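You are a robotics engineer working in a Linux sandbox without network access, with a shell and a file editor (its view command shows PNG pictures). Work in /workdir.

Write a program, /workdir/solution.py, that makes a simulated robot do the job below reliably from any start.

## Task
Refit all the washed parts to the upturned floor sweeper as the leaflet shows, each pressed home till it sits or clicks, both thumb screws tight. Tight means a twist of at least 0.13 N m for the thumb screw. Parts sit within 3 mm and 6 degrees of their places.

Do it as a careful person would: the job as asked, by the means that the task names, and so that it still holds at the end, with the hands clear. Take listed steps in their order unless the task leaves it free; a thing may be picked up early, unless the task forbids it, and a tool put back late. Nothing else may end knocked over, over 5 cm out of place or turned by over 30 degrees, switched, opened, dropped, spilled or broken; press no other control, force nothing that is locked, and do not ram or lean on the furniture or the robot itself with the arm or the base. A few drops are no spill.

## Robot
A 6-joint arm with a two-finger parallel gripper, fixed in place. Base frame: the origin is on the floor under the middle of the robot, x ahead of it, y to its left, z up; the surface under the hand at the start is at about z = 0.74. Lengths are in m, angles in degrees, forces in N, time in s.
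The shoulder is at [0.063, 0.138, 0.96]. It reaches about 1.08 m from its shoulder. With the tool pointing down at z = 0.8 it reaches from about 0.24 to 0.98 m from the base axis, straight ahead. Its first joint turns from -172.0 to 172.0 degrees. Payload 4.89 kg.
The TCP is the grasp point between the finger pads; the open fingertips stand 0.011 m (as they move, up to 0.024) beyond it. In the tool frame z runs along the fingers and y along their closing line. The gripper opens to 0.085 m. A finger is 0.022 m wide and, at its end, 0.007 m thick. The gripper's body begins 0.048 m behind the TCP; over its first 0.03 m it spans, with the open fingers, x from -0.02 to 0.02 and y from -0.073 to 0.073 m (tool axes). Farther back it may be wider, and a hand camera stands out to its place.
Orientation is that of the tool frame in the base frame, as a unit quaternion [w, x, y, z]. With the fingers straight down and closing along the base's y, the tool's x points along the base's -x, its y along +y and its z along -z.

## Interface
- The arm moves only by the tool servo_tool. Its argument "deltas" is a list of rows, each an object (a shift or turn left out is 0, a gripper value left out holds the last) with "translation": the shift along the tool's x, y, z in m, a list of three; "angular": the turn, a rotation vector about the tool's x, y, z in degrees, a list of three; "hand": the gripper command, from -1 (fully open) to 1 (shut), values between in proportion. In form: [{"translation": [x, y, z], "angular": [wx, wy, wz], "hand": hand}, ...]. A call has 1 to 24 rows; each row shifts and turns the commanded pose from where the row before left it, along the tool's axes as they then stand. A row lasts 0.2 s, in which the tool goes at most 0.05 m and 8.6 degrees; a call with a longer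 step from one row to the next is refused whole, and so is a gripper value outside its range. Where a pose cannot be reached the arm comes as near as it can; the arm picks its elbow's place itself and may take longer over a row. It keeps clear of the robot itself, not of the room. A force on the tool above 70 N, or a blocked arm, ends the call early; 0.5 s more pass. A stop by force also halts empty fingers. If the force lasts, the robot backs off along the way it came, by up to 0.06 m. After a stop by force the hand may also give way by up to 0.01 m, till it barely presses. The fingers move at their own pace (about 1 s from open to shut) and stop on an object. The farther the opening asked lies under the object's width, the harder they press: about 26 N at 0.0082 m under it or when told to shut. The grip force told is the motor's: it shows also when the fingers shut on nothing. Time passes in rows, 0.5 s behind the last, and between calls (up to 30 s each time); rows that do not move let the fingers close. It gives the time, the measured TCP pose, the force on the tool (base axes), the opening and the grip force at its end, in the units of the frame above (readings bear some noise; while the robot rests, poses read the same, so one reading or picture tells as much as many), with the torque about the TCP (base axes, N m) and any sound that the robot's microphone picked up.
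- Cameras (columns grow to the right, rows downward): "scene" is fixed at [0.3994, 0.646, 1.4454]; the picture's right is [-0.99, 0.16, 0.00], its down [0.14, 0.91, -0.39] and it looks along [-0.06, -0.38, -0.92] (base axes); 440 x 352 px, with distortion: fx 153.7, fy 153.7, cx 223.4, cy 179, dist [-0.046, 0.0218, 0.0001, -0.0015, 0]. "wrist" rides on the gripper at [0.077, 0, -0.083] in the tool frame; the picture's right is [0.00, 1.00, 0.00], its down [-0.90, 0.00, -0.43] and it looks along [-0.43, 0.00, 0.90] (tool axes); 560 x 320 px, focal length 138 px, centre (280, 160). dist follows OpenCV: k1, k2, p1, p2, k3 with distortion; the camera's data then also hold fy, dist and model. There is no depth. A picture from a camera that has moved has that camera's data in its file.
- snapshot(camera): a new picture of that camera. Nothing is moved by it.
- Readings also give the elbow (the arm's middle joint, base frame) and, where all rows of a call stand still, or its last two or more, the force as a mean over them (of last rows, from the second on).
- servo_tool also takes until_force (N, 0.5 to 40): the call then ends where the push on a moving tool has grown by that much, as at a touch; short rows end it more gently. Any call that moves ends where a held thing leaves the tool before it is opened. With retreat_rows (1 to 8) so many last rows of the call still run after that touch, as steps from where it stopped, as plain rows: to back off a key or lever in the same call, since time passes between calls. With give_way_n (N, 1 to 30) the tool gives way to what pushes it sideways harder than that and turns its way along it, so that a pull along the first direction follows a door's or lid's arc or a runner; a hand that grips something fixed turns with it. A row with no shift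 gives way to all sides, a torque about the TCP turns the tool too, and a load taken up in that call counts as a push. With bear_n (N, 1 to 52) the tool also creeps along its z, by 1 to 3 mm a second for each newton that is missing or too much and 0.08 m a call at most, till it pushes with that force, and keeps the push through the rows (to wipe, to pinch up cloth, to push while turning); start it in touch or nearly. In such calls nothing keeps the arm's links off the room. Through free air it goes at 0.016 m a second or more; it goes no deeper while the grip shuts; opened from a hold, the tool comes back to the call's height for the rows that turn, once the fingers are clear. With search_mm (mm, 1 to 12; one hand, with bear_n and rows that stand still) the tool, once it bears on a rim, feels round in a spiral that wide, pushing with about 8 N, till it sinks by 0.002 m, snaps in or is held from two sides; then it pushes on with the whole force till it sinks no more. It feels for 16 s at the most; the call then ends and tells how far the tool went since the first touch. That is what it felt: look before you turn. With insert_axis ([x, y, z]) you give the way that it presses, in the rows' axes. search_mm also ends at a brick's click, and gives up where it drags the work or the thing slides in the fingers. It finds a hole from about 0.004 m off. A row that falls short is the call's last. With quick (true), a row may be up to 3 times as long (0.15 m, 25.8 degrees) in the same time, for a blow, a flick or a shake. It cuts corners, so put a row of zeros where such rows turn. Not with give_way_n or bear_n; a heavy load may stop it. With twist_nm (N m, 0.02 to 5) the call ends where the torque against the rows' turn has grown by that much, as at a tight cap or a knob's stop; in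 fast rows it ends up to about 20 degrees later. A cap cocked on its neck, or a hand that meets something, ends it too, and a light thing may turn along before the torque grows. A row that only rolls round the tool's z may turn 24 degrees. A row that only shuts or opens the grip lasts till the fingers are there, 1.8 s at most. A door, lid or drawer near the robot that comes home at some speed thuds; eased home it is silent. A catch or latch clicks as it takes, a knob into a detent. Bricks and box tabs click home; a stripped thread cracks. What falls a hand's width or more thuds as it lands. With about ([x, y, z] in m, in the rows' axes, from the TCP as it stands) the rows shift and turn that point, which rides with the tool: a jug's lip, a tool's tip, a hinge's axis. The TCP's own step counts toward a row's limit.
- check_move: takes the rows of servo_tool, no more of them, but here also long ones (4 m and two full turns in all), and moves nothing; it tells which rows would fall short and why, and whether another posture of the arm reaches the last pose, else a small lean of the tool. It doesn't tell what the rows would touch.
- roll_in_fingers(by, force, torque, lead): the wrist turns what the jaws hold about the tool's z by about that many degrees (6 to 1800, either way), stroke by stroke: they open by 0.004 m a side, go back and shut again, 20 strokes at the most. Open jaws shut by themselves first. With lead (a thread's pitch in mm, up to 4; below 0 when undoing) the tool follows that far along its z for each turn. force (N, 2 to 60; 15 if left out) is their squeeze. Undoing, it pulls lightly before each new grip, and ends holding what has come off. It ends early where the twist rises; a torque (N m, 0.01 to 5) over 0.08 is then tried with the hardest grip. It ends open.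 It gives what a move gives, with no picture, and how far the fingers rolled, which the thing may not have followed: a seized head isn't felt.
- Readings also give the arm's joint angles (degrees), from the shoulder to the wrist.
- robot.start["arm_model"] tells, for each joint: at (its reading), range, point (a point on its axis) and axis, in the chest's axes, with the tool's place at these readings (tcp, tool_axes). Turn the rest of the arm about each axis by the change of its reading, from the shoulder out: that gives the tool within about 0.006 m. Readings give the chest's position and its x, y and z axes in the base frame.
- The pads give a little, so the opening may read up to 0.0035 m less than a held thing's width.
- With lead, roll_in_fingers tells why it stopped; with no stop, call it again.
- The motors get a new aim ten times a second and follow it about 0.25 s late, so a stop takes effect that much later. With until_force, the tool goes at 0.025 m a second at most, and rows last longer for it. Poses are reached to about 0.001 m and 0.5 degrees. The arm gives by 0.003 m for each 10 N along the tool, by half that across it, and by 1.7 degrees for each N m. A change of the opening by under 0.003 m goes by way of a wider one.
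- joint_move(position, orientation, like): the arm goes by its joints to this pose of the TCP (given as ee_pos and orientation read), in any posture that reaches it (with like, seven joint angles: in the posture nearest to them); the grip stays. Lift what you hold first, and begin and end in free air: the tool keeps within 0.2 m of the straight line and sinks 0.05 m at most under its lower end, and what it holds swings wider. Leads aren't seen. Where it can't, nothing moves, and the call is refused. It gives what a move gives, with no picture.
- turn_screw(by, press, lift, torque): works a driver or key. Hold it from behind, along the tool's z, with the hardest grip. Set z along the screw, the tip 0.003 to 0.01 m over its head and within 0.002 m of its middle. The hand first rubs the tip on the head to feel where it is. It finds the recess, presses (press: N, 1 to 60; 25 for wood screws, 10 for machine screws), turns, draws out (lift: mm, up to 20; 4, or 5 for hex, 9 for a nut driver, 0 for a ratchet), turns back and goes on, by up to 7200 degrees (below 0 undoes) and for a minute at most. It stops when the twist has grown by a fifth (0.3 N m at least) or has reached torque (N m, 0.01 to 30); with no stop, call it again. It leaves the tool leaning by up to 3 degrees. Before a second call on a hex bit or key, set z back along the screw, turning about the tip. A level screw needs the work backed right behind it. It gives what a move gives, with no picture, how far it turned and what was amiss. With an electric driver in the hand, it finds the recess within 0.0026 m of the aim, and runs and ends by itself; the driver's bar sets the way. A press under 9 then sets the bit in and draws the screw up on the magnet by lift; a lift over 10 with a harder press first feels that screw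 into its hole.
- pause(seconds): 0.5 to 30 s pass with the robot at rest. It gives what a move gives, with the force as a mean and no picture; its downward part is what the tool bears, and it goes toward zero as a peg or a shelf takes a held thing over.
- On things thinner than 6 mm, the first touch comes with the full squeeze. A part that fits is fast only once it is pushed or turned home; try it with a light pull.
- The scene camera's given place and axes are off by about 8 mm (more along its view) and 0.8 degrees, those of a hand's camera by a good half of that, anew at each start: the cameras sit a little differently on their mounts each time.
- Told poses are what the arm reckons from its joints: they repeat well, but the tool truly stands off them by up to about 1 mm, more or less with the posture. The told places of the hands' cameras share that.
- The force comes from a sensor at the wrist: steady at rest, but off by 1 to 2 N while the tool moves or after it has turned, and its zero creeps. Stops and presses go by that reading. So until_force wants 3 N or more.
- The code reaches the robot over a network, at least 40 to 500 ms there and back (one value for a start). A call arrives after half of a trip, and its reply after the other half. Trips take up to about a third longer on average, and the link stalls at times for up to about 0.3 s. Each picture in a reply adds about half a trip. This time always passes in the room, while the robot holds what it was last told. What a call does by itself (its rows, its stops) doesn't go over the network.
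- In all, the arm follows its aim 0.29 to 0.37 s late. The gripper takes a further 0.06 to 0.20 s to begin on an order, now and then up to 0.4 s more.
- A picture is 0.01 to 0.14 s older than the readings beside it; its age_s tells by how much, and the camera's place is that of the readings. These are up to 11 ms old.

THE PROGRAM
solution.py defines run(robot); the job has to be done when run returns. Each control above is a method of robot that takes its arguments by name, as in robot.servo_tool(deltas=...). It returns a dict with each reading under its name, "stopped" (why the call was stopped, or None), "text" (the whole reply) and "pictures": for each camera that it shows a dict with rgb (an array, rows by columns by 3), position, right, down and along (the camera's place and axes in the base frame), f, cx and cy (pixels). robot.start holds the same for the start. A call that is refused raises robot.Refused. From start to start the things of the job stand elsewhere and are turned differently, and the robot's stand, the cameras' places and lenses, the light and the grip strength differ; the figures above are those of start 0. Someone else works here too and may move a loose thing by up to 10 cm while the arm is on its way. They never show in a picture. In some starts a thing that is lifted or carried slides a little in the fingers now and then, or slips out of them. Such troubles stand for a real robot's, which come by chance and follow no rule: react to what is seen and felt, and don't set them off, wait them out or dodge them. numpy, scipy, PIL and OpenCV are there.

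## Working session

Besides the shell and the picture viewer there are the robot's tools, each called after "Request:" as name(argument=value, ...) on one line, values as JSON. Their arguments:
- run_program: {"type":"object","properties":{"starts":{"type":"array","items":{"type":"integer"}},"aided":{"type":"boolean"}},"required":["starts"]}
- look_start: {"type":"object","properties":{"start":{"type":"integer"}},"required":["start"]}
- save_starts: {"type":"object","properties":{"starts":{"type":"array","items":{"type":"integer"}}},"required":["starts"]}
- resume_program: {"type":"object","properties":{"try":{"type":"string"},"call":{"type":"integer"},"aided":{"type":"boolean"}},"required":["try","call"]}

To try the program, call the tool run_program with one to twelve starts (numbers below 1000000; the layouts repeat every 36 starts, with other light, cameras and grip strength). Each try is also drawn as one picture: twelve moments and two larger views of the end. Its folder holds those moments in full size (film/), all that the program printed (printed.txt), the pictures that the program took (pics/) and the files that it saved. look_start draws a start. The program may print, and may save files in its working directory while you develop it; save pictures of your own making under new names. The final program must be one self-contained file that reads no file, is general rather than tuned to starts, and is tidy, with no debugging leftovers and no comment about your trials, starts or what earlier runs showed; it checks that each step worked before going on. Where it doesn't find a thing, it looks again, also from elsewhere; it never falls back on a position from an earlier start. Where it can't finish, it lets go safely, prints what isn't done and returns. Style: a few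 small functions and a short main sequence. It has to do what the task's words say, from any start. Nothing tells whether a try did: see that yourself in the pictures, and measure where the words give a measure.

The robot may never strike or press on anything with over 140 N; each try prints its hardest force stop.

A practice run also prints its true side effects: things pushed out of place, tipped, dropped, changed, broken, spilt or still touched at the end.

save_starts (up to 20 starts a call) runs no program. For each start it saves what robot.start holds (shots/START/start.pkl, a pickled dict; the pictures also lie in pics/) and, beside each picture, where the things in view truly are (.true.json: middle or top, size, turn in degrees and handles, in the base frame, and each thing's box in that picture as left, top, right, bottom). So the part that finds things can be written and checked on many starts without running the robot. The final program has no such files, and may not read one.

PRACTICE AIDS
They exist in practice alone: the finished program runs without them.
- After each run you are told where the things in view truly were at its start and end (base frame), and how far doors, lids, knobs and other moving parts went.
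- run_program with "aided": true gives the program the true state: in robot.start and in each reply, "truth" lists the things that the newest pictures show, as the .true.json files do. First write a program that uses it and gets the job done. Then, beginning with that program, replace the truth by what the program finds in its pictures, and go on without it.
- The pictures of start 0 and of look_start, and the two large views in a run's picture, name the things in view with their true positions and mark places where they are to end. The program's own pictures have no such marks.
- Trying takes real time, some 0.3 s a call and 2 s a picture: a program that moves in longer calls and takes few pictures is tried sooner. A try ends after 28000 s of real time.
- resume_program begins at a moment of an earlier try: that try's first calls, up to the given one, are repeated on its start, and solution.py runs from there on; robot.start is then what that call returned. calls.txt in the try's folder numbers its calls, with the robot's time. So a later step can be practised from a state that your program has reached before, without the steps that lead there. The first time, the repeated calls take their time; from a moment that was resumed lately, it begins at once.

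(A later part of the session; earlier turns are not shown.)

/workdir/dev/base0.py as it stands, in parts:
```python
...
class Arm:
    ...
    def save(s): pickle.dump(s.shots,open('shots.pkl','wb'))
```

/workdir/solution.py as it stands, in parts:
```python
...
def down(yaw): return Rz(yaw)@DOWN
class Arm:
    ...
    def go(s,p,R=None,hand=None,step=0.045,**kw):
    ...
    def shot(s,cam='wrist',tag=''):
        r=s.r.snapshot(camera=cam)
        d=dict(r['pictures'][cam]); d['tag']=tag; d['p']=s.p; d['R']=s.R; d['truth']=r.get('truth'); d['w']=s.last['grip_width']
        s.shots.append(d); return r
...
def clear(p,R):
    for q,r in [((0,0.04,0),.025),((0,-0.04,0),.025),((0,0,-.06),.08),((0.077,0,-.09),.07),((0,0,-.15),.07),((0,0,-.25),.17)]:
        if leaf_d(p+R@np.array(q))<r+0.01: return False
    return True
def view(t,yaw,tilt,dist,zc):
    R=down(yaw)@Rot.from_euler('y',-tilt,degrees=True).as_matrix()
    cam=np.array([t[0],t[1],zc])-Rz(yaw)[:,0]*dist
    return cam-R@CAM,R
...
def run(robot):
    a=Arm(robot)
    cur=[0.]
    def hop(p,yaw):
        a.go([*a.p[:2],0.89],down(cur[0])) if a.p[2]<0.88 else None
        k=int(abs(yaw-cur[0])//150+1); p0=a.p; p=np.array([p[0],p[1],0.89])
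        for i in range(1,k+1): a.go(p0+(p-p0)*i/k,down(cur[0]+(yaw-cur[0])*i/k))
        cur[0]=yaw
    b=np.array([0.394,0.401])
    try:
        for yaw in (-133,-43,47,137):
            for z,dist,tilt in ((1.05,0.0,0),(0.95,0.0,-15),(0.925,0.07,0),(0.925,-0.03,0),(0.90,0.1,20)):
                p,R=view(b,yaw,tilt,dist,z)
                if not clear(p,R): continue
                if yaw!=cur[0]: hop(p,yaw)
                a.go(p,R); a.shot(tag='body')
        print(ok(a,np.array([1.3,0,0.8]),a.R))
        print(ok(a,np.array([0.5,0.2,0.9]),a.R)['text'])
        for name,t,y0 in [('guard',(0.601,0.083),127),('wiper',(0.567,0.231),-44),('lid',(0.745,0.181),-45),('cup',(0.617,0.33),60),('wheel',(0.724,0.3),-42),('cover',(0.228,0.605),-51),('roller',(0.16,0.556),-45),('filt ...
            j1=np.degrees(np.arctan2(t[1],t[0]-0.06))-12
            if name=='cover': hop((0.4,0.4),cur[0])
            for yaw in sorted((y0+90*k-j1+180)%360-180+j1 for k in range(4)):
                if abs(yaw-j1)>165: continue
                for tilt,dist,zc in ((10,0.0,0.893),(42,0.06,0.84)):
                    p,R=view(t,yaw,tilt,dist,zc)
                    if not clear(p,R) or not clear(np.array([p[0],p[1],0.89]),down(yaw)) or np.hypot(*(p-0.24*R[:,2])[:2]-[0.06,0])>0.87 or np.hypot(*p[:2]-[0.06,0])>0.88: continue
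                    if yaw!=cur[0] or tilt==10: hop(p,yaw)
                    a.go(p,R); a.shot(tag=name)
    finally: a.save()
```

```bash
cd /workdir && cat > dev/vw.py <<'E'
import pickle,numpy as np,cv2
from scipy.spatial.transform import Rotation as Rot
def Rz(a): return Rot.from_euler('z',a,degrees=True).as_matrix()
def cam(s,x=None):
    C=np.array([s['right'],s['down'],s['along']]).T; u,_,v=np.linalg.svd(C); C=u@v
    if x is None: return s['position'],C
    return s['position']+C@x[:3],C@Rot.from_rotvec(x[3:6]).as_matrix()
def proj(s,P,x=None):
    o,C=cam(s,x); d=(P-o)@C
    z=np.maximum(d[...,2],1e-3)
    return d[...,0]/z*s['f']+s['cx']-.5,d[...,1]/z*s['f']+s['cy']-.5
def rect(s,c,u,v,w,h,k,x=None):
    U,V=np.meshgrid((np.arange(int(2*w*k))+.5)/k-w,h-(np.arange(int(2*h*k))+.5)/k)
    a,b=proj(s,np.array(c)+U[...,None]*u+V[...,None]*v,x)
    return cv2.remap(s['rgb'][...,::-1].copy(),a.astype('f4'),b.astype('f4'),cv2.INTER_CUBIC)
def grid(ims,n):
    ims=list(ims)+[np.zeros_like(ims[0])]*(-len(ims)%n)
    return np.vstack([np.hstack(ims[i:i+n]) for i in range(0,len(ims),n)])
E
cat > tmp/a.py <<'E'
import sys;sys.path.insert(0,'dev')
from vw import *
S=[s for s in pickle.load(open('runs/005_start1/shots.pkl','rb')) if s['tag']=='body']
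cv2.imwrite('tmp/o.png',grid([cv2.resize(S[i]['rgb'][:220,60:500,::-1],None,fx=2,fy=2,interpolation=cv2.INTER_CUBIC) for i in (1,2,4,7,11,14)],2))
E
python3 tmp/a.py
```

```text
(no output)
```

View /workdir/tmp/o.png

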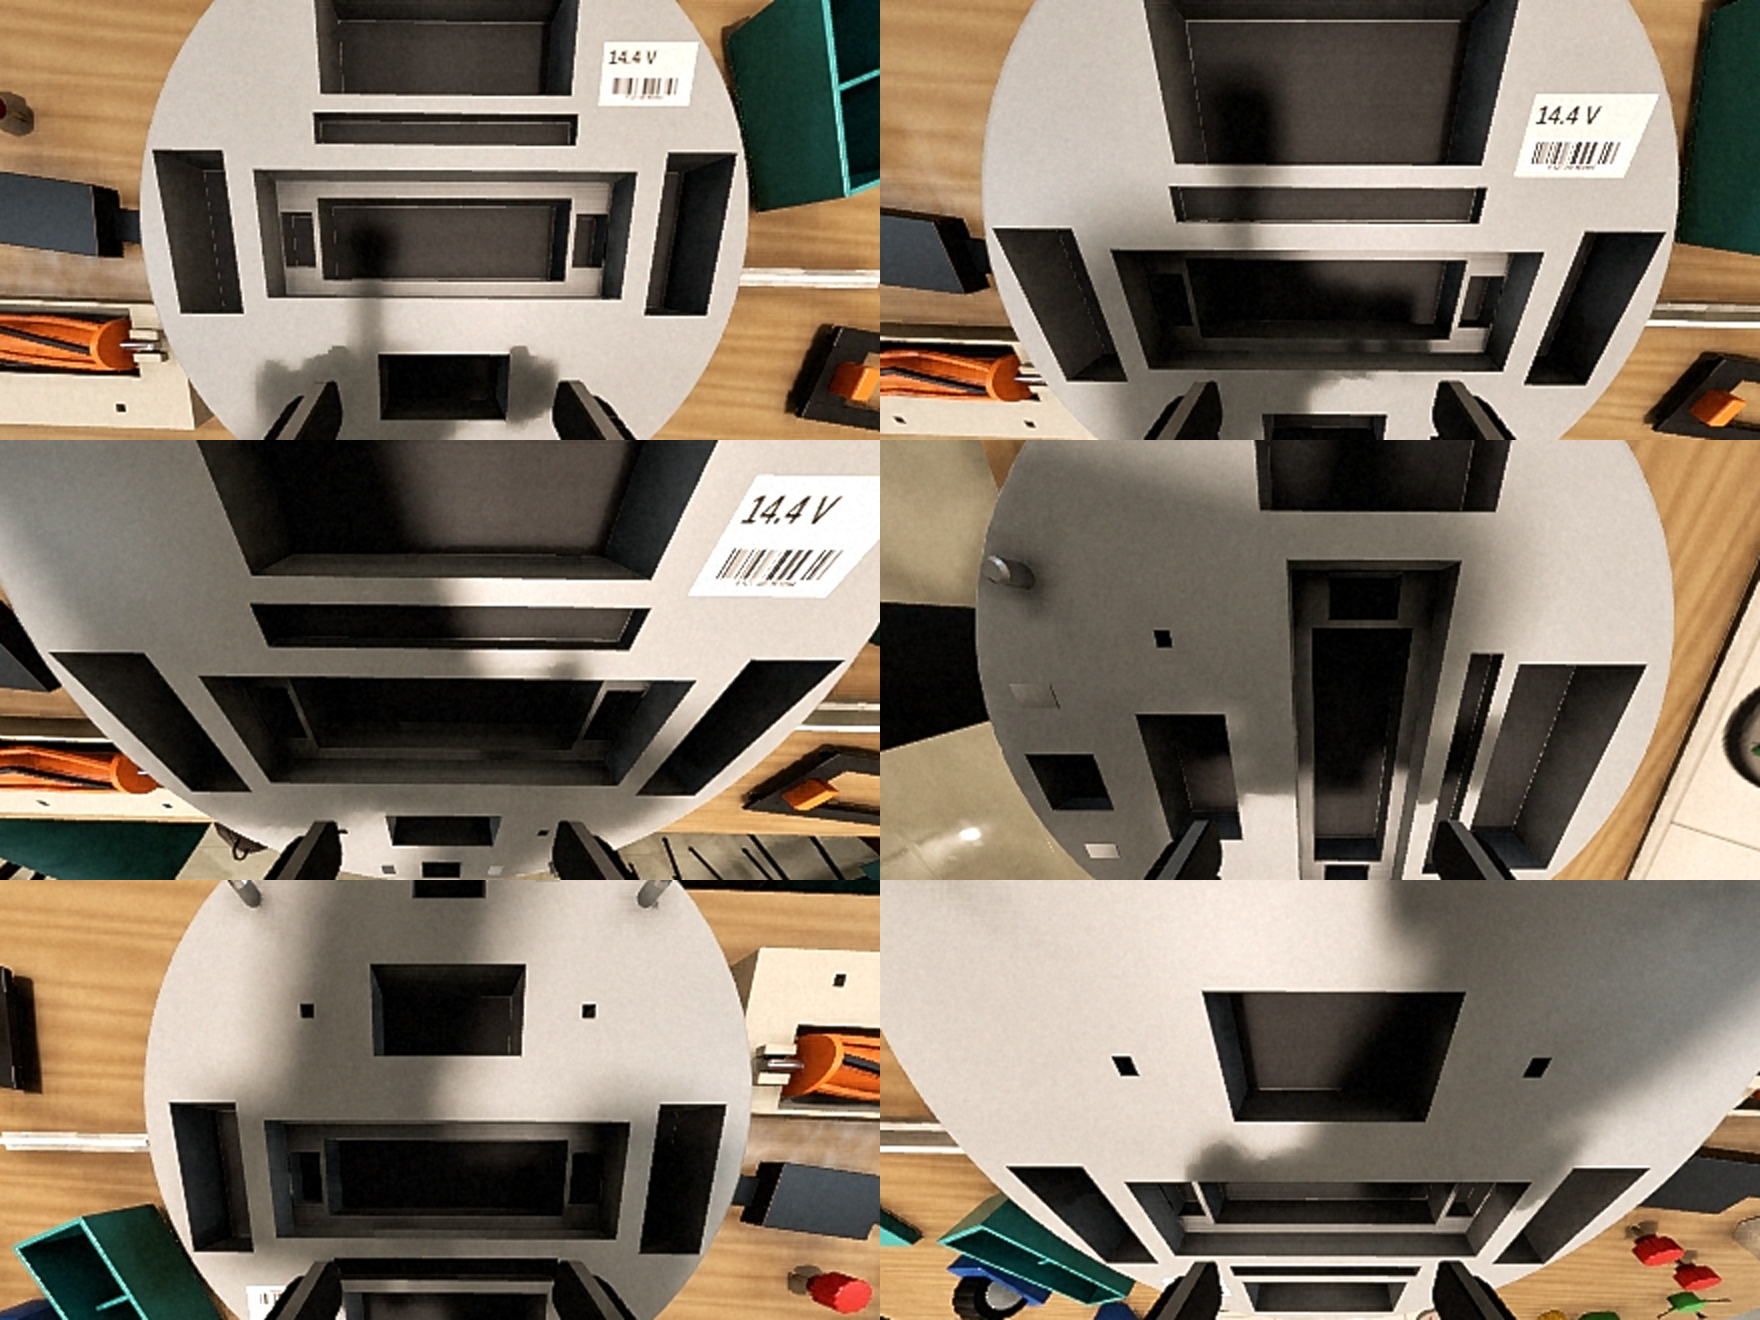

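```bash
cd /workdir && cat > tmp/a.py <<'E'
import sys;sys.path.insert(0,'dev')
from vw import *
S=[s for s in pickle.load(open('runs/005_start1/shots.pkl','rb')) if s['tag']=='body']
x=np.load('runs/005_start1/shots.pkl.cal.npy')
R=Rz(-43)
for s in S: s['rgb']=s['rgb'].copy(); s['rgb'][185:]=0; s['rgb'][:185]=np.maximum(s['rgb'][:185],12)
for z in (0.79,0.794,0.796,0.798,0.8,0.802,0.804):
    ims=np.array([rect(s,[0.394,0.401,z],R[:,0],R[:,1],.16,.16,1000,x).mean(2) for s in S]); ims[ims<5]=np.nan
    print(z,np.nanmean(np.nanstd(ims[:,40:280,40:280],0)))
ims=np.array([rect(s,[0.394,0.401,0.798],R[:,0],R[:,1],.16,.16,3000,x).mean(2) for s in S],'f4'); ims[ims<5]=np.nan
cv2.imwrite('tmp/o.png',np.nanmean(ims,0))
E
python3 tmp/a.py 2>/dev/null
```

```text
0.79 47.531098727392795
0.794 44.80079259842057
0.796 43.38473088399072
0.798 41.84179941007214
0.8 40.40875125931421
0.802 39.070288668168985
0.804 39.686096677876066
```

View /workdir/tmp/o.png

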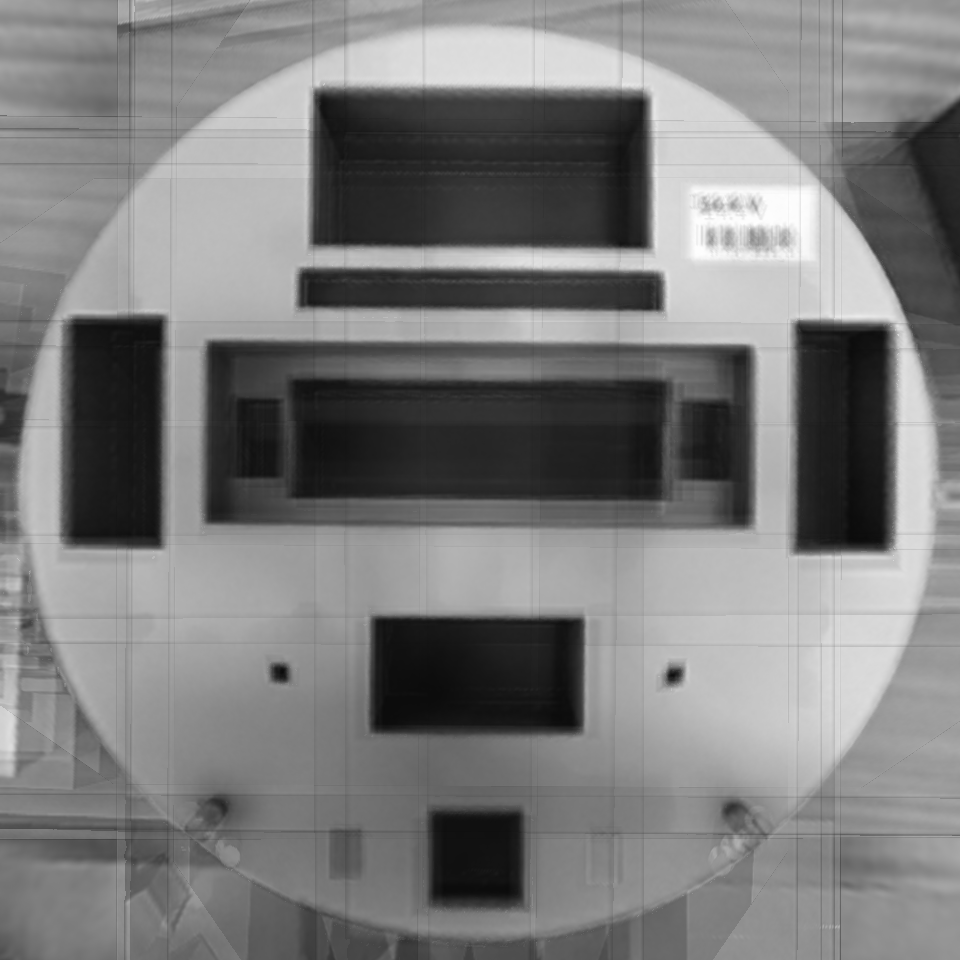

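```bash
cd /workdir && cat > dev/bodycal.py <<'E'
import sys;sys.path.insert(0,'/workdir/dev')
from vw import *
from scipy.optimize import least_squares
from scipy.ndimage import map_coordinates,gaussian_filter
np.set_printoptions(precision=2,suppress=True,linewidth=150)
S=[s for s in pickle.load(open(sys.argv[1],'rb')) if s['tag']=='body']
# cx, cy, w, h (mm)
rect0=np.array([[0,102,111,51],[0,62,119,13],[0,15,179,59],[118.5,15,32,75],[0,-64,69,38],[0,-124,31,31],[64.5,-64,6,6]],float)
def pts(rc,R=150):
    P=[];N=[]
    for (cx,cy,w,h),(cx0,_,w0,h0) in zip(rc,rect0):
        for m in ((1,-1) if cx0 else (0,)):
            for s in (1,-1):
                for t in np.linspace(-.5+2.5/w0,.5-2.5/w0,max(2,int(w0/3))): P.append((m*cx+t*w,cy+s*h/2,0));N.append((0,s,0))
                for t in np.linspace(-.5+2.5/h0,.5-2.5/h0,max(2,int(h0/3))): P.append((m*cx+s*w/2,cy+t*h,0));N.append((s,0,0))
    return np.array(P)/1e3,np.array(N,float)
def pr(s,P,x):
    W=P@Rz(x[9]).T+x[6:9]*1e-3
    o,C=cam(s,np.r_[x[:3]*1e-3,np.radians(x[3:6])]); d=(W-o)@C; q=d[:,:2]/d[:,2:]
    q=q*(1+x[13]*1e-3*(q**2).sum(1))[:,None]
    return q*(s['f']+x[10])+[279.5+x[11],159.5+x[12]]
x=np.r_[-2,-2,8,0,0,0,394,401,802,-43.5,0,0,0,0,0,rect0.ravel()]
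for it,rng in enumerate((5,4,2,2,2,2)):
    P,N=pts(x[15:].reshape(-1,4)); T=np.c_[-N[:,1],N[:,0],N[:,2]]; obs=[]
    for s in S:
        q=pr(s,P,x); t=pr(s,P+T*1e-4,x)-q; n=np.c_[t[:,1],-t[:,0]]; n/=np.linalg.norm(n,axis=1)[:,None]
        n*=np.sign((n*(pr(s,P+N*1e-4,x)-q)).sum(1))[:,None]
        k=np.arange(-rng-.5,rng+.51,.25); Q=q[:,None]+n[:,None]*k[:,None]
        g=gaussian_filter(s['rgb'].mean(2),0.6)
        I=map_coordinates(g,[Q[...,1],Q[...,0]],order=3); G=I[:,2:]-I[:,:-2]; j=G[:,1:-1].argmax(1)+1; a=np.arange(len(j))
        d=k[1:-1][j]+.25*.5*(G[a,j-1]-G[a,j+1])/(G[a,j-1]-2*G[a,j]+G[a,j+1]-1e-9)
        ok=(q[:,0]>6)&(q[:,0]<554)&(q[:,1]>6)&(q[:,1]<182)&(G[a,j]>5)&(abs(d)<rng)
        obs.append((ok,n[ok],(q+n*d[:,None])[ok]))
    free=np.ones(len(x),bool)
    if it<2: free[10:]=False
    if it>3: free[10:14]=False; x[10:14]=0
    def res(y,split=False):
        z=x.copy();z[free]=y;P,_=pts(z[15:].reshape(-1,4))
        r=[((pr(s,P[ok],z)-q)*n).sum(1)+z[14] for s,(ok,n,q) in zip(S,obs)]
        return r if split else np.concatenate(r+[(y-x[free])*1e-3])
    o=least_squares(res,x[free],loss='soft_l1',f_scale=.2); x[free]=o.x
    print(np.median(abs(o.fun)),x[:15])
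print(x[15:].reshape(-1,4)); print(np.array([np.median(abs(r)) for r in res(o.x,1)]))
np.save(sys.argv[1]+'.cal.npy',np.r_[x[:3]*1e-3,np.radians(x[3:6])])
E
python3 dev/bodycal.py runs/005_start1/shots.pkl
```

```text
0.34959998443965334 [ -2.67  -2.47   7.68  -0.28  -0.16   0.09 393.61 401.23 802.3  -43.46   0.     0.     0.     0.     0.  ]
0.34617095177222745 [ -2.67  -2.44   7.67  -0.27  -0.16   0.08 393.61 401.23 802.32 -43.45   0.     0.     0.     0.     0.  ]
0.14774488120559376 [ -2.5   -2.57   8.63  -0.18  -0.13   0.05 393.74 401.36 802.23 -43.42  -0.09   0.18  -0.11   0.55  -0.08]
0.14844964983091918 [ -2.49  -2.53   8.65  -0.2   -0.13   0.05 393.75 401.38 802.25 -43.42  -0.07   0.17  -0.02   0.37  -0.12]
0.14907051060964216 [ -2.56  -2.55   8.65  -0.21  -0.16   0.05 393.58 401.2  802.23 -43.43   0.     0.     0.     0.    -0.13]
0.14856509471471283 [ -2.56  -2.55   8.65  -0.21  -0.16   0.05 393.66 401.28 802.23 -43.43   0.     0.     0.     0.    -0.13]
[[  -0.    100.6   111.08   51.05]
 [  -0.     61.62  119.07   13.1 ]
 [   0.     14.7   178.24   60.01]
 [ 117.9    14.71   31.99   76.11]
 [   0.    -63.3    69.12   38.15]
 [  -0.   -122.3    31.1    31.17]
 [  63.97  -63.3     5.97    6.01]]
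[0.15 0.16 0.18 0.12 0.23 0.16 0.16 0.16 0.12 0.1  0.15 0.15 0.16 0.15 0.11 0.14 0.14 0.13 0.13 0.35]
```

```bash
cd /workdir
cat >> dev/vw.py <<'E'
def aim(s,c,w,h,k,x=None):
    o,C=cam(s,x); d=np.array(c)-o; d/=np.linalg.norm(d); u=C[:,0]-d*(C[:,0]@d); u/=np.linalg.norm(u)
    return rect(s,c,u,np.cross(u,d),w,h,k,x)
E
cat > tmp/a.py <<'E'
import sys;sys.path.insert(0,'dev')
from vw import *
A=pickle.load(open('runs/005_start1/shots.pkl','rb'))
x=np.load('runs/005_start1/shots.pkl.cal.npy')
def sheet(name,c,w,h,k,idx,g=1):
    S=[s for s in A if s['tag']==name]
    return [(255*(aim(S[i],c,w,h,k,x)/255.)**g).astype('u1') for i in idx]
cv2.imwrite('tmp/o.png',grid(sheet('guard',(0.601,0.083,0.753),.11,.06,3600,(0,1,2,3),.7)+sheet('roller',(0.16,0.556,0.762),.11,.06,3600,(0,1,2,3)),2))
cv2.imwrite('tmp/o2.png',grid(sheet('wiper',(0.567,0.231,0.753),.075,.045,4000,(1,2,3))+sheet('lid',(0.745,0.181,0.746),.075,.045,4000,(0,1,3))+sheet('cup',(0.617,0.33,0.762),.075,.045,4000,(0,1,2),.7)+sheet('cover',(0.228,0.605,0.747),.075,.045,4000,(0,1,3),.7),3))
cv2.imwrite('tmp/o3.png',grid(sheet('wheel',(0.724,0.3,0.769),.05,.04,4500,(0,1,2,4))+sheet('filter',(0.038,0.662,0.757),.0375,.03,6000,(0,1,2,3))+sheet('caster',(0.178,0.73,0.761),.0375,.03,6000,(0,1,3,5))+sheet('screw',(0.238,0.74,0.756),.0375,.03,6000,(0,1))+sheet('brush',(0.228,0.864,0.751),.0375,.03,6000,(0,1)),4))
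E
python3 tmp/a.py
```

```text
(no output)
```

View /workdir/tmp/o.png

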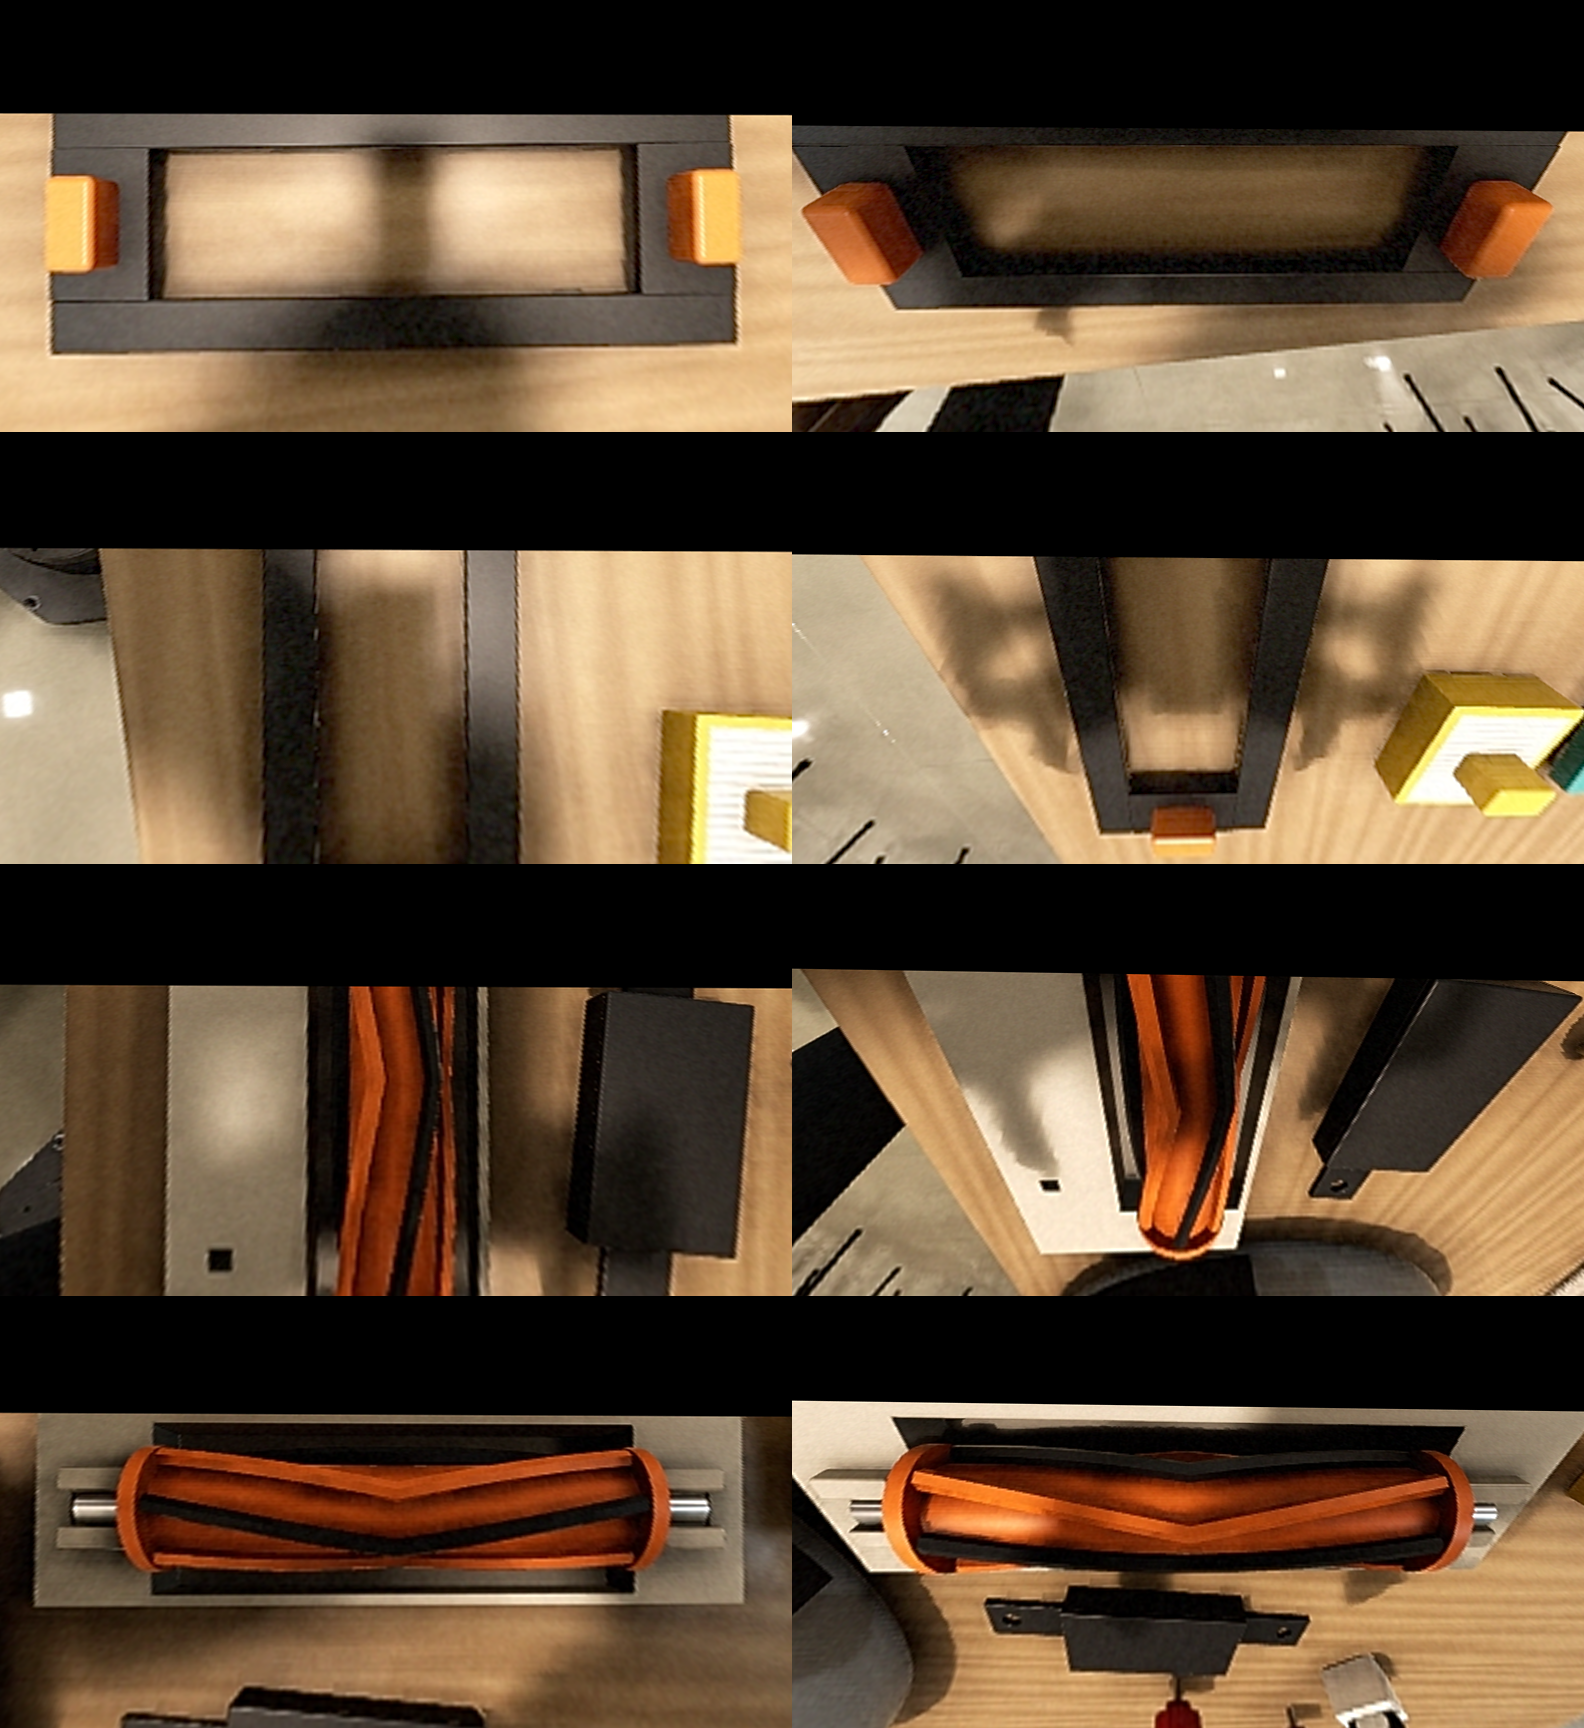

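View /workdir/tmp/o2.png

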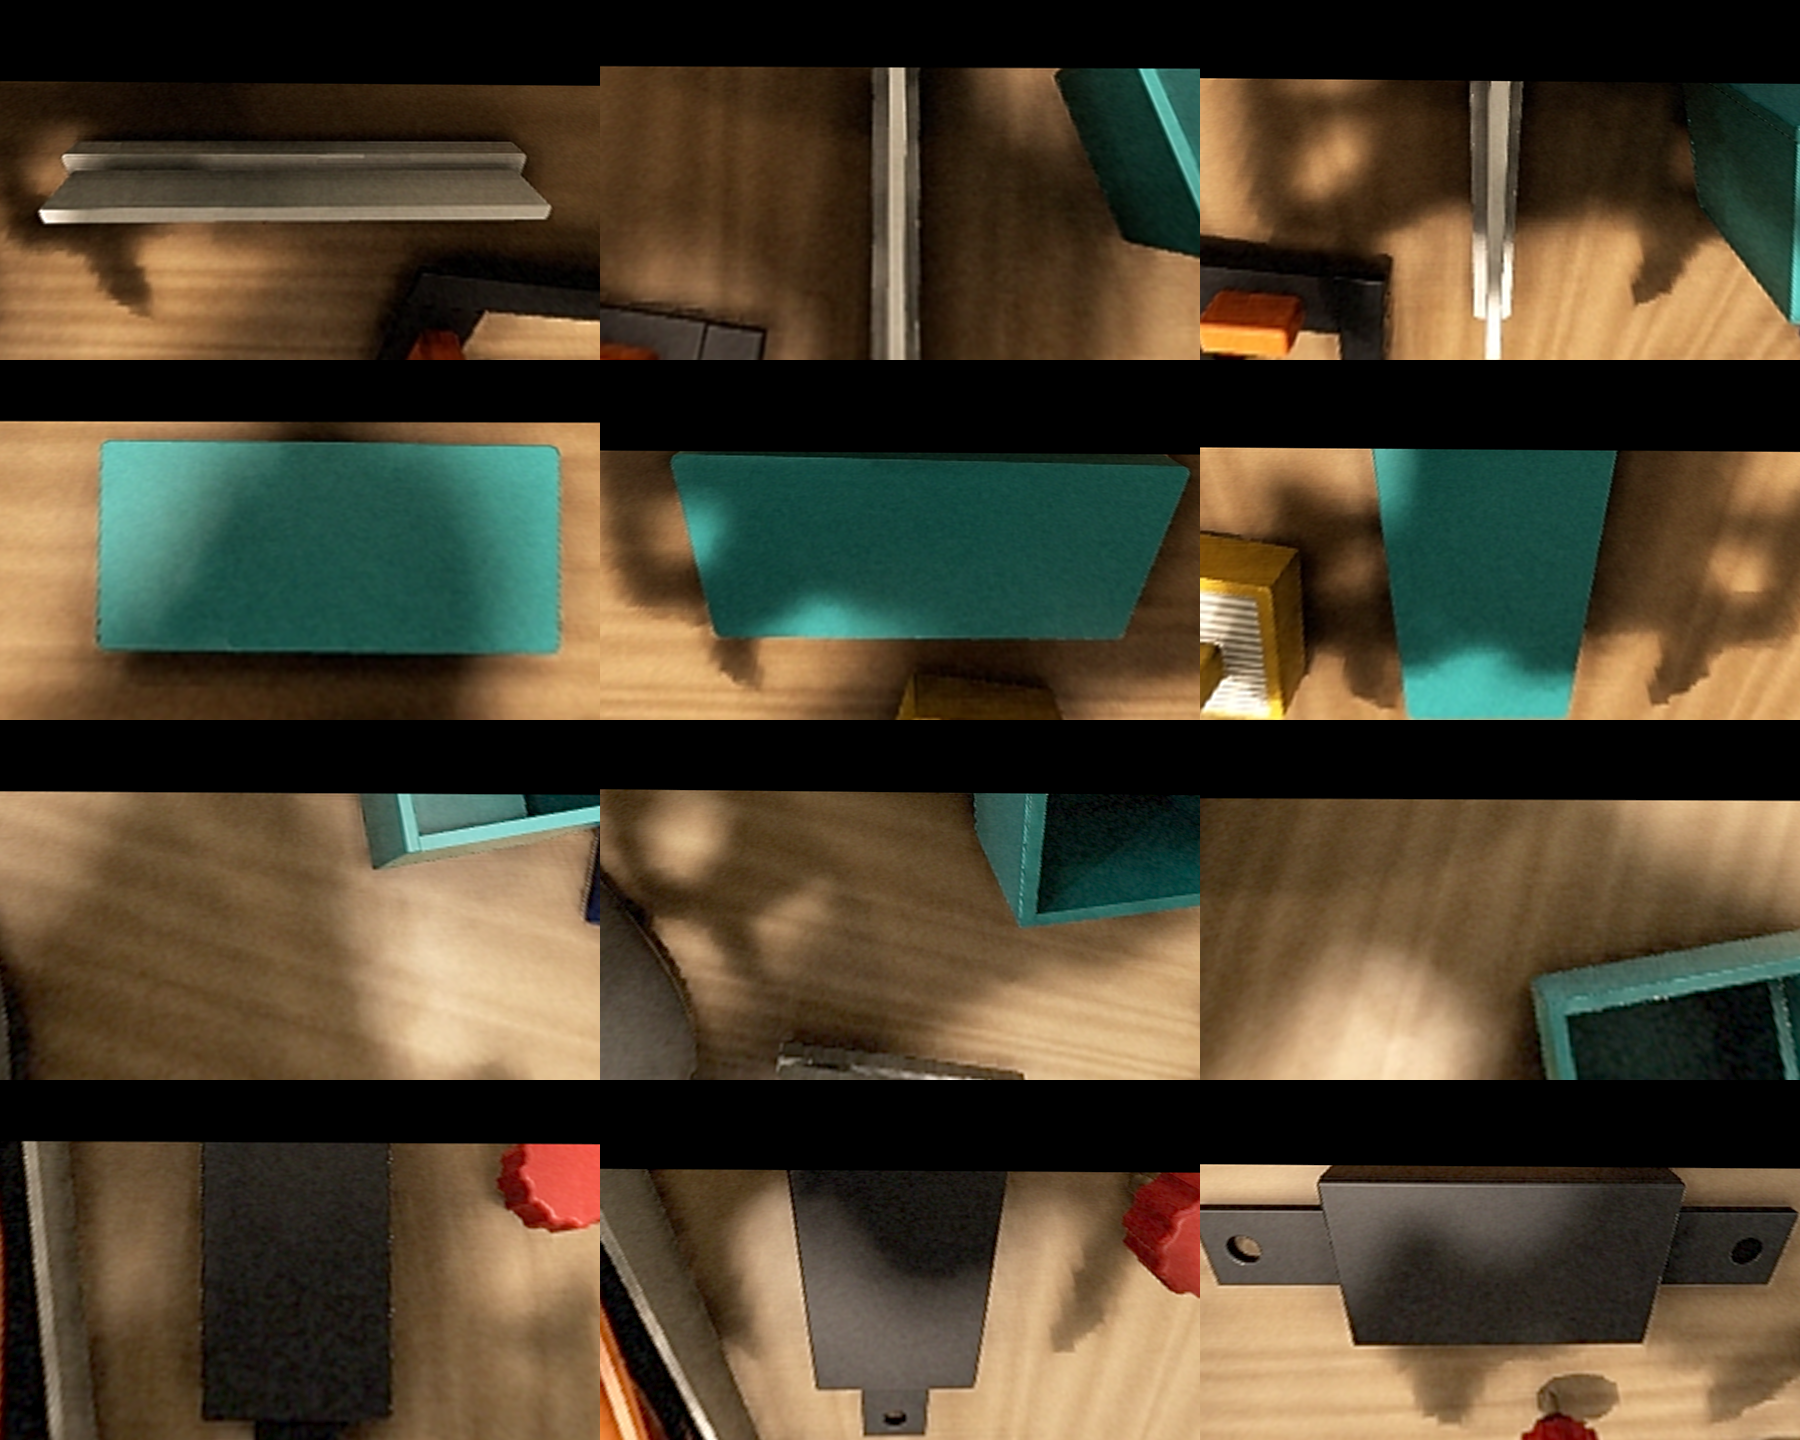

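View /workdir/tmp/o3.png

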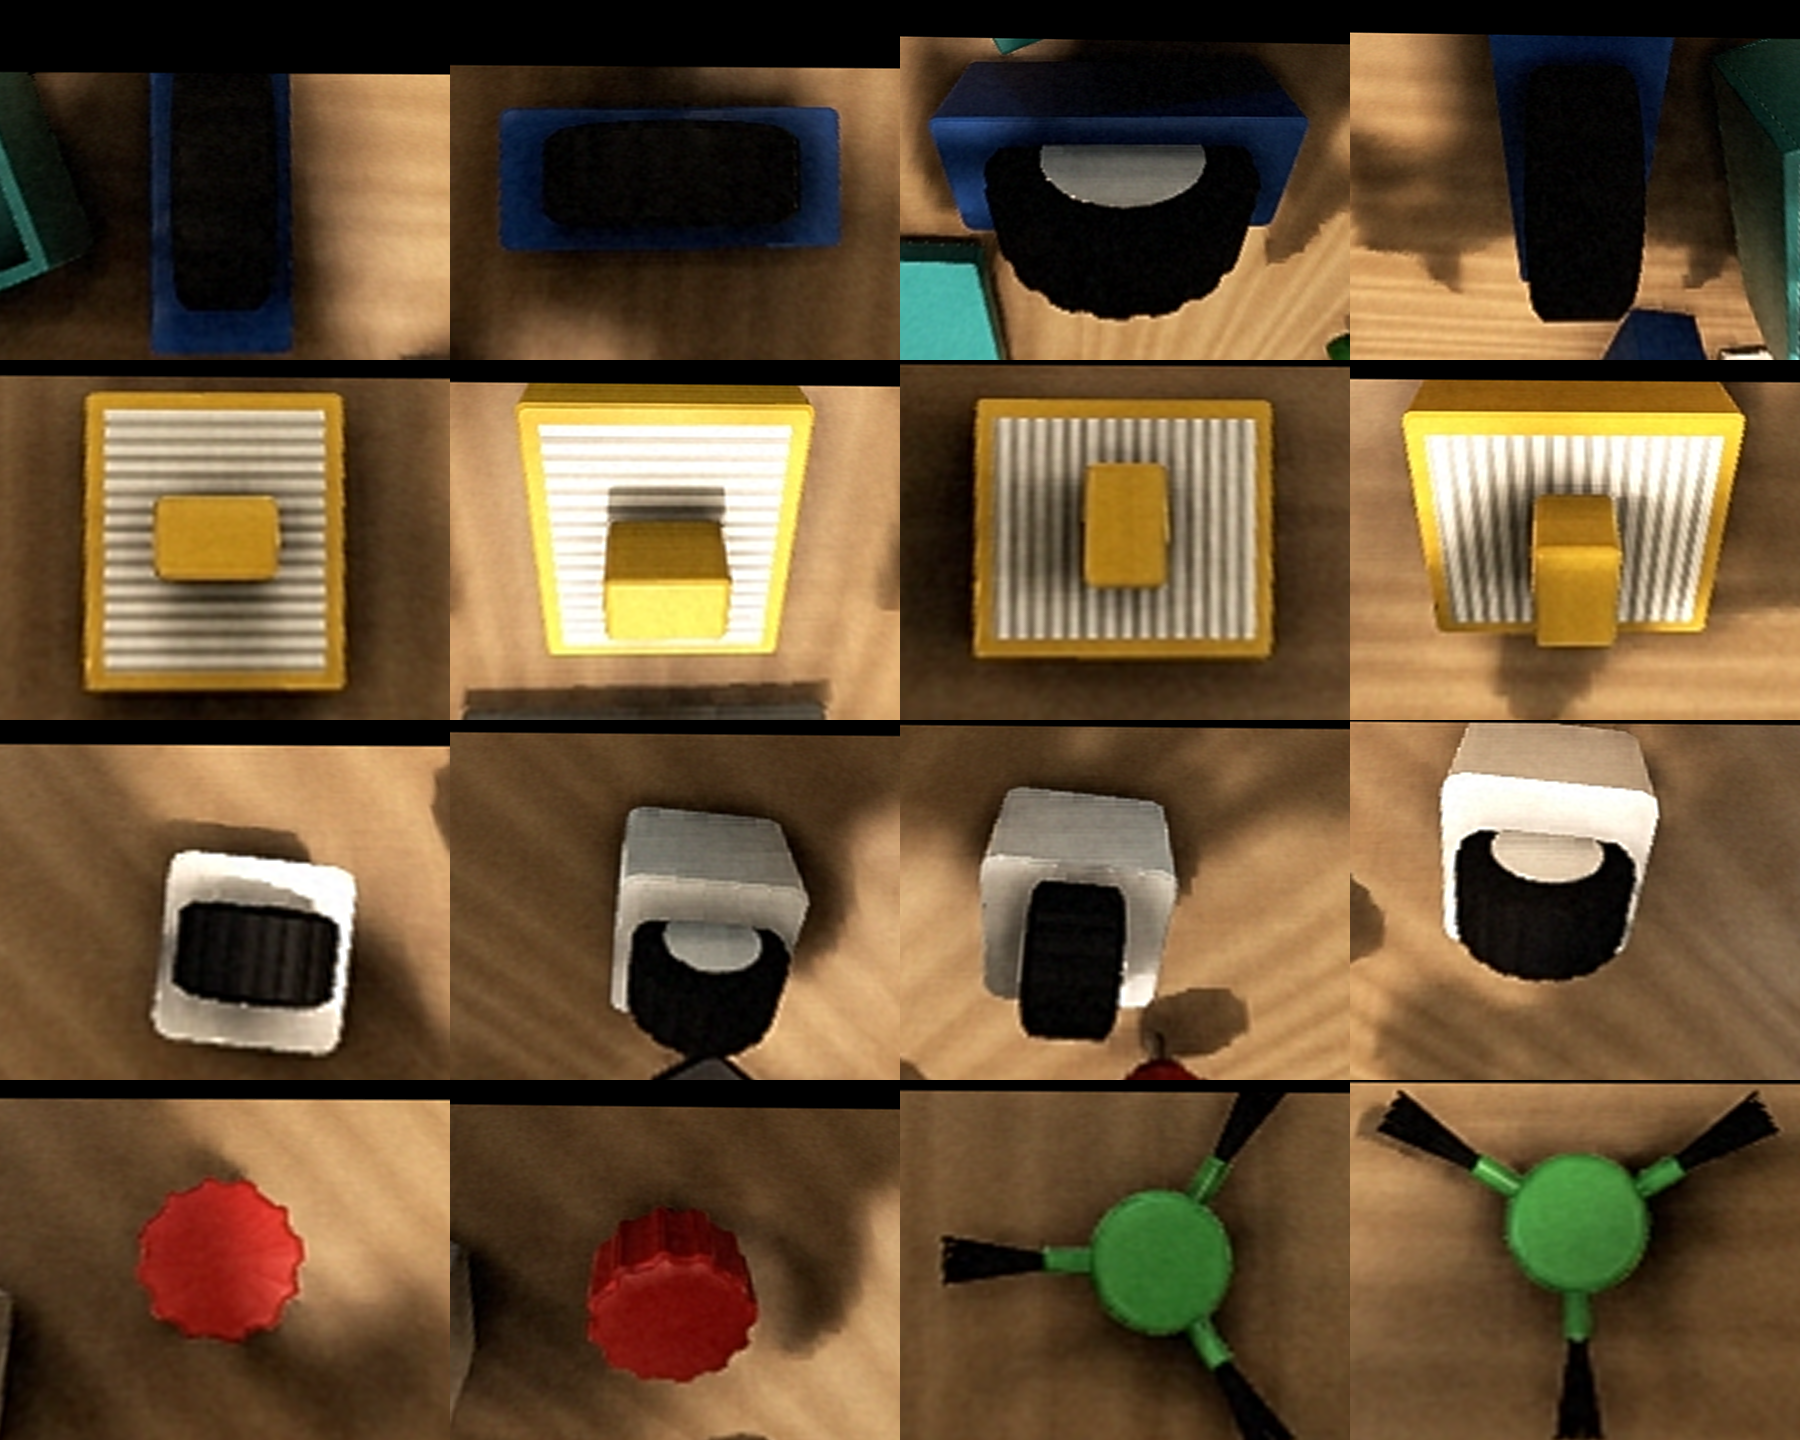

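```bash
cd /workdir && python3 - <<'E'
s=open('solution.py').read()
i=s.index("    b=np.array([0.394")
s=s[:i]+'''    b=np.array([0.395,0.452])
    def still(): a.last=robot.servo_tool(deltas=[{}]*2)
    try:
        for yaw in (-115,-25,65,155):
            for z,dist,tilt in ((1.02,0.0,-10),(0.925,0.07,0),(0.90,0.1,20)):
                p,R=view(b,yaw,tilt,dist,z)
                if yaw!=cur[0]: hop(p,yaw)
                r=a.go(p,R); still(); print(np.round(p,4),r['ee_pos'],a.p); a.shot(tag='body')
        for name,t,y0 in [('bearing',(0.108,0.483),17),('screw',(0.177,0.482),0),('battery',(0.212,0.679),-6),('brush',(0.742,0.223),-117),('cup',(0.575,0.275),0)]:
            j1=np.degrees(np.arctan2(t[1],t[0]-0.06))-12
            if name=='brush': hop((0.4,0.4),cur[0])
            for yaw in sorted((y0+90*k-j1+180)%360-180+j1 for k in range(4)):
                if abs(yaw-j1)>160: continue
                for tilt,dist,zc in ((10,0.03,0.893),(42,0.10,0.835)):
                    p,R=view(t,yaw,tilt,dist,zc)
                    if not clear(p,R) or not clear(np.array([p[0],p[1],0.89]),down(yaw)) or np.hypot(*(p-0.24*R[:,2])[:2]-[0.06,0])>0.87 or np.hypot(*p[:2]-[0.06,0])>0.88: continue
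                    if yaw!=cur[0] or tilt==10: hop(p,yaw)
                    a.go(p,R); still(); a.shot(tag=name)
        hop((0.5,0.3),cur[0])
        for h in (-1,-.75,-.5,-.25,0,.25,.5,.75,.9,1,.5,0,-1):
            a.last=robot.servo_tool(deltas=[{'hand':h},{}]); print(h,a.last['grip_width'],a.last['gripper_force'],a.p,a.last['clock']); a.shot(tag='hand')
    finally: a.save()
'''
open('solution.py','w').write(s)
E
```

```text
(no output)
```

Request:
run_program(starts=[0], aided=true)

```text
start 0: the program ran to its end; ended at 291 s after 218 calls; force stops 0; side effects: none; picture: runs/006_start0/film.png
truly, at the start (base frame, m): floor sweeper body middle [0.395, 0.452, 0.776], turned -45.0 degrees; roller bearing middle [0.108, 0.483, 0.754], turned 17.0 degrees; roller bearing middle [0.323, 0.695, 0.754], turned -75.0 degrees; brush roller middle [0.134, 0.603, 0.762], turned -44.0 degrees; battery pack middle [0.212, 0.679, 0.758], turned -6.0 degrees; battery cover middle [-0.026, 0.747, 0.747], turned 59.0 degrees; pleated filter middle [0.808, 0.18, 0.757], turned 146.0 degrees; pleated filter middle [0.358, 0.765, 0.757], turned -115.0 degrees; wheel unit middle [0.633, 0.37, 0.769], turned 76.0 degrees; corner brush middle [0.21, 0.869, 0.751], turned 175.0 degrees; thumb screw middle [0.177, 0.482, 0.756], turned -47.0 degrees; wheel unit middle [0.811, 0.421, 0.769], turned -101.0 degrees; corner brush middle [0.742, 0.223, 0.751], turned -117.0 degrees; thumb screw middle [0.17, 0.758, 0.756], turned -179.0 degrees; roller guard middle [0.514, 0.138, 0.753], turned -40.0 degrees; wiper strip middle [0.695, 0.275, 0.753], turned -145.0 degrees
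truly, at the end (base frame, m): floor sweeper body middle [0.395, 0.452, 0.776], turned -45.0 degrees; roller bearing middle [0.108, 0.483, 0.754], turned 17.0 degrees; roller bearing middle [0.323, 0.695, 0.754], turned -75.0 degrees; brush roller middle [0.134, 0.603, 0.762], turned -44.0 degrees; battery pack middle [0.212, 0.679, 0.758], turned -6.0 degrees; battery cover middle [-0.026, 0.747, 0.747], turned 59.0 degrees; pleated filter middle [0.808, 0.18, 0.757], turned 146.0 degrees; pleated filter middle [0.358, 0.765, 0.757], turned -115.0 degrees; wheel unit middle [0.633, 0.37, 0.769], turned 76.0 degrees; corner brush middle [0.21, 0.869, 0.751], turned 175.0 degrees; thumb screw middle [0.177, 0.482, 0.756], turned -47.0 degrees; wheel unit middle [0.811, 0.421, 0.769], turned -101.0 degrees; corner brush middle [0.742, 0.223, 0.751], turned -117.0 degrees; thumb screw middle [0.17, 0.758, 0.756], turned -179.0 degrees; roller guard middle [0.514, 0.138, 0.753], turned -40.0 degrees; wiper strip middle [0.695, 0.275, 0.753], turned -145.0 degrees
[0.369  0.3963 0.9249] [0.3695, 0.3966, 0.9252] [0.3693 0.3968 0.9253]
[0.392  0.4457 0.842 ] [0.3924, 0.4447, 0.8412] [0.3925 0.4448 0.8412]
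[0.3947 0.4513 0.8483] [0.3943, 0.4514, 0.849] [0.3941 0.4514 0.8492]
[0.4507 0.426  0.9249] [0.4508, 0.4259, 0.9258] [0.451  0.426  0.9259]
[0.4013 0.449  0.842 ] [0.4014, 0.4488, 0.8422] [0.4014 0.4489 0.8423]
[0.3957 0.4517 0.8483] [0.3949, 0.4516, 0.8479] [0.395  0.4516 0.8479]
[0.421  0.5077 0.9249] [0.4209, 0.5075, 0.925] [0.421  0.5074 0.9251]
[0.398  0.4583 0.842 ] [0.3982, 0.4588, 0.8418] [0.3983 0.4586 0.8417]
[0.3953 0.4527 0.8483] [0.3949, 0.4526, 0.8487] [0.3952 0.4525 0.8488]
[0.3393 0.478  0.9249] [0.3392, 0.4772, 0.925] [0.3391 0.4773 0.9249]
[0.3887 0.455  0.842 ] [0.3889, 0.4551, 0.8421] [0.3889 0.4551 0.8421]
[0.3943 0.4523 0.8483] [0.3942, 0.4524, 0.8486] [0.394  0.4524 0.8485]
-1 0.0851 0.0 [0.5004 0.2989 0.8901] 271.2
-0.75 0.0744 0.0 [0.5004 0.2989 0.8901] 272.8
-0.5 0.0645 0.1 [0.5004 0.2989 0.8901] 274.3
-0.25 0.0532 0.0 [0.5004 0.2989 0.8901] 275.9
0 0.042 0.0 [0.5004 0.2989 0.8901] 277.4
0.25 0.0319 0.1 [0.5004 0.2989 0.8901] 278.9
0.5 0.0211 0.1 [0.5004 0.2989 0.8901] 280.5
0.75 0.0099 0.1 [0.5004 0.2989 0.8901] 282.2
0.9 0.0044 0.0 [0.5004 0.2989 0.8901] 283.8
1 0.0 21.4 [0.5004 0.2989 0.8901] 285.3
0.5 0.0209 0.1 [0.5004 0.2989 0.8901] 287.1
0 0.0429 0.1 [0.5004 0.2989 0.8901] 288.8
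-1 0.0851 0.1 [0.5004 0.2989 0.8901] 290.7
```

```bash
cd /workdir && python3 dev/bodycal.py runs/006_start0/shots.pkl | tail -9; cat > tmp/a.py <<'E'
import sys;sys.path.insert(0,'dev')
from vw import *
A=pickle.load(open('runs/006_start0/shots.pkl','rb'))
x=np.load('runs/006_start0/shots.pkl.cal.npy')
def sheet(name,c,w,h,k,idx,g=1):
    S=[s for s in A if s['tag']==name]
    return [(255*(aim(S[i],c,w,h,k,x)/255.)**g).astype('u1') for i in idx]
cv2.imwrite('tmp/o3.png',grid(sheet('bearing',(0.108,0.483,0.754),.03,.025,6000,(0,1,3,5))+sheet('screw',(0.177,0.482,0.756),.03,.025,6000,(1,3))+sheet('brush',(0.742,0.223,0.751),.03,.025,6000,(1,3))+sheet('battery',(0.212,0.679,0.758),.06,.05,3000,(0,1))+sheet('cup',(0.575,0.275,.76),.06,.05,3000,(0,1),.7),4))
E
python3 tmp/a.py
```

```text
0.3133198626849883 [ -3.52  -5.07  12.68  -0.63   0.84  -1.93 411.49 422.35 801.67 -42.59   0.     0.     0.     0.    -0.59]
[[   0.     74.7   112.34   52.75]
 [  -0.     35.52  120.16   15.18]
 [  -0.    -11.33  180.     61.5 ]
 [ 118.18   -9.67   33.93   77.17]
 [   0.    -37.5    72.29  139.8 ]
 [   0.   -146.87   39.65   33.1 ]
 [ 425.93   68.88  731.51 -178.04]]
[0.28 0.25 0.91 0.24 0.21 0.87 0.23 0.83 0.43 0.16 0.53 0.46]
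```

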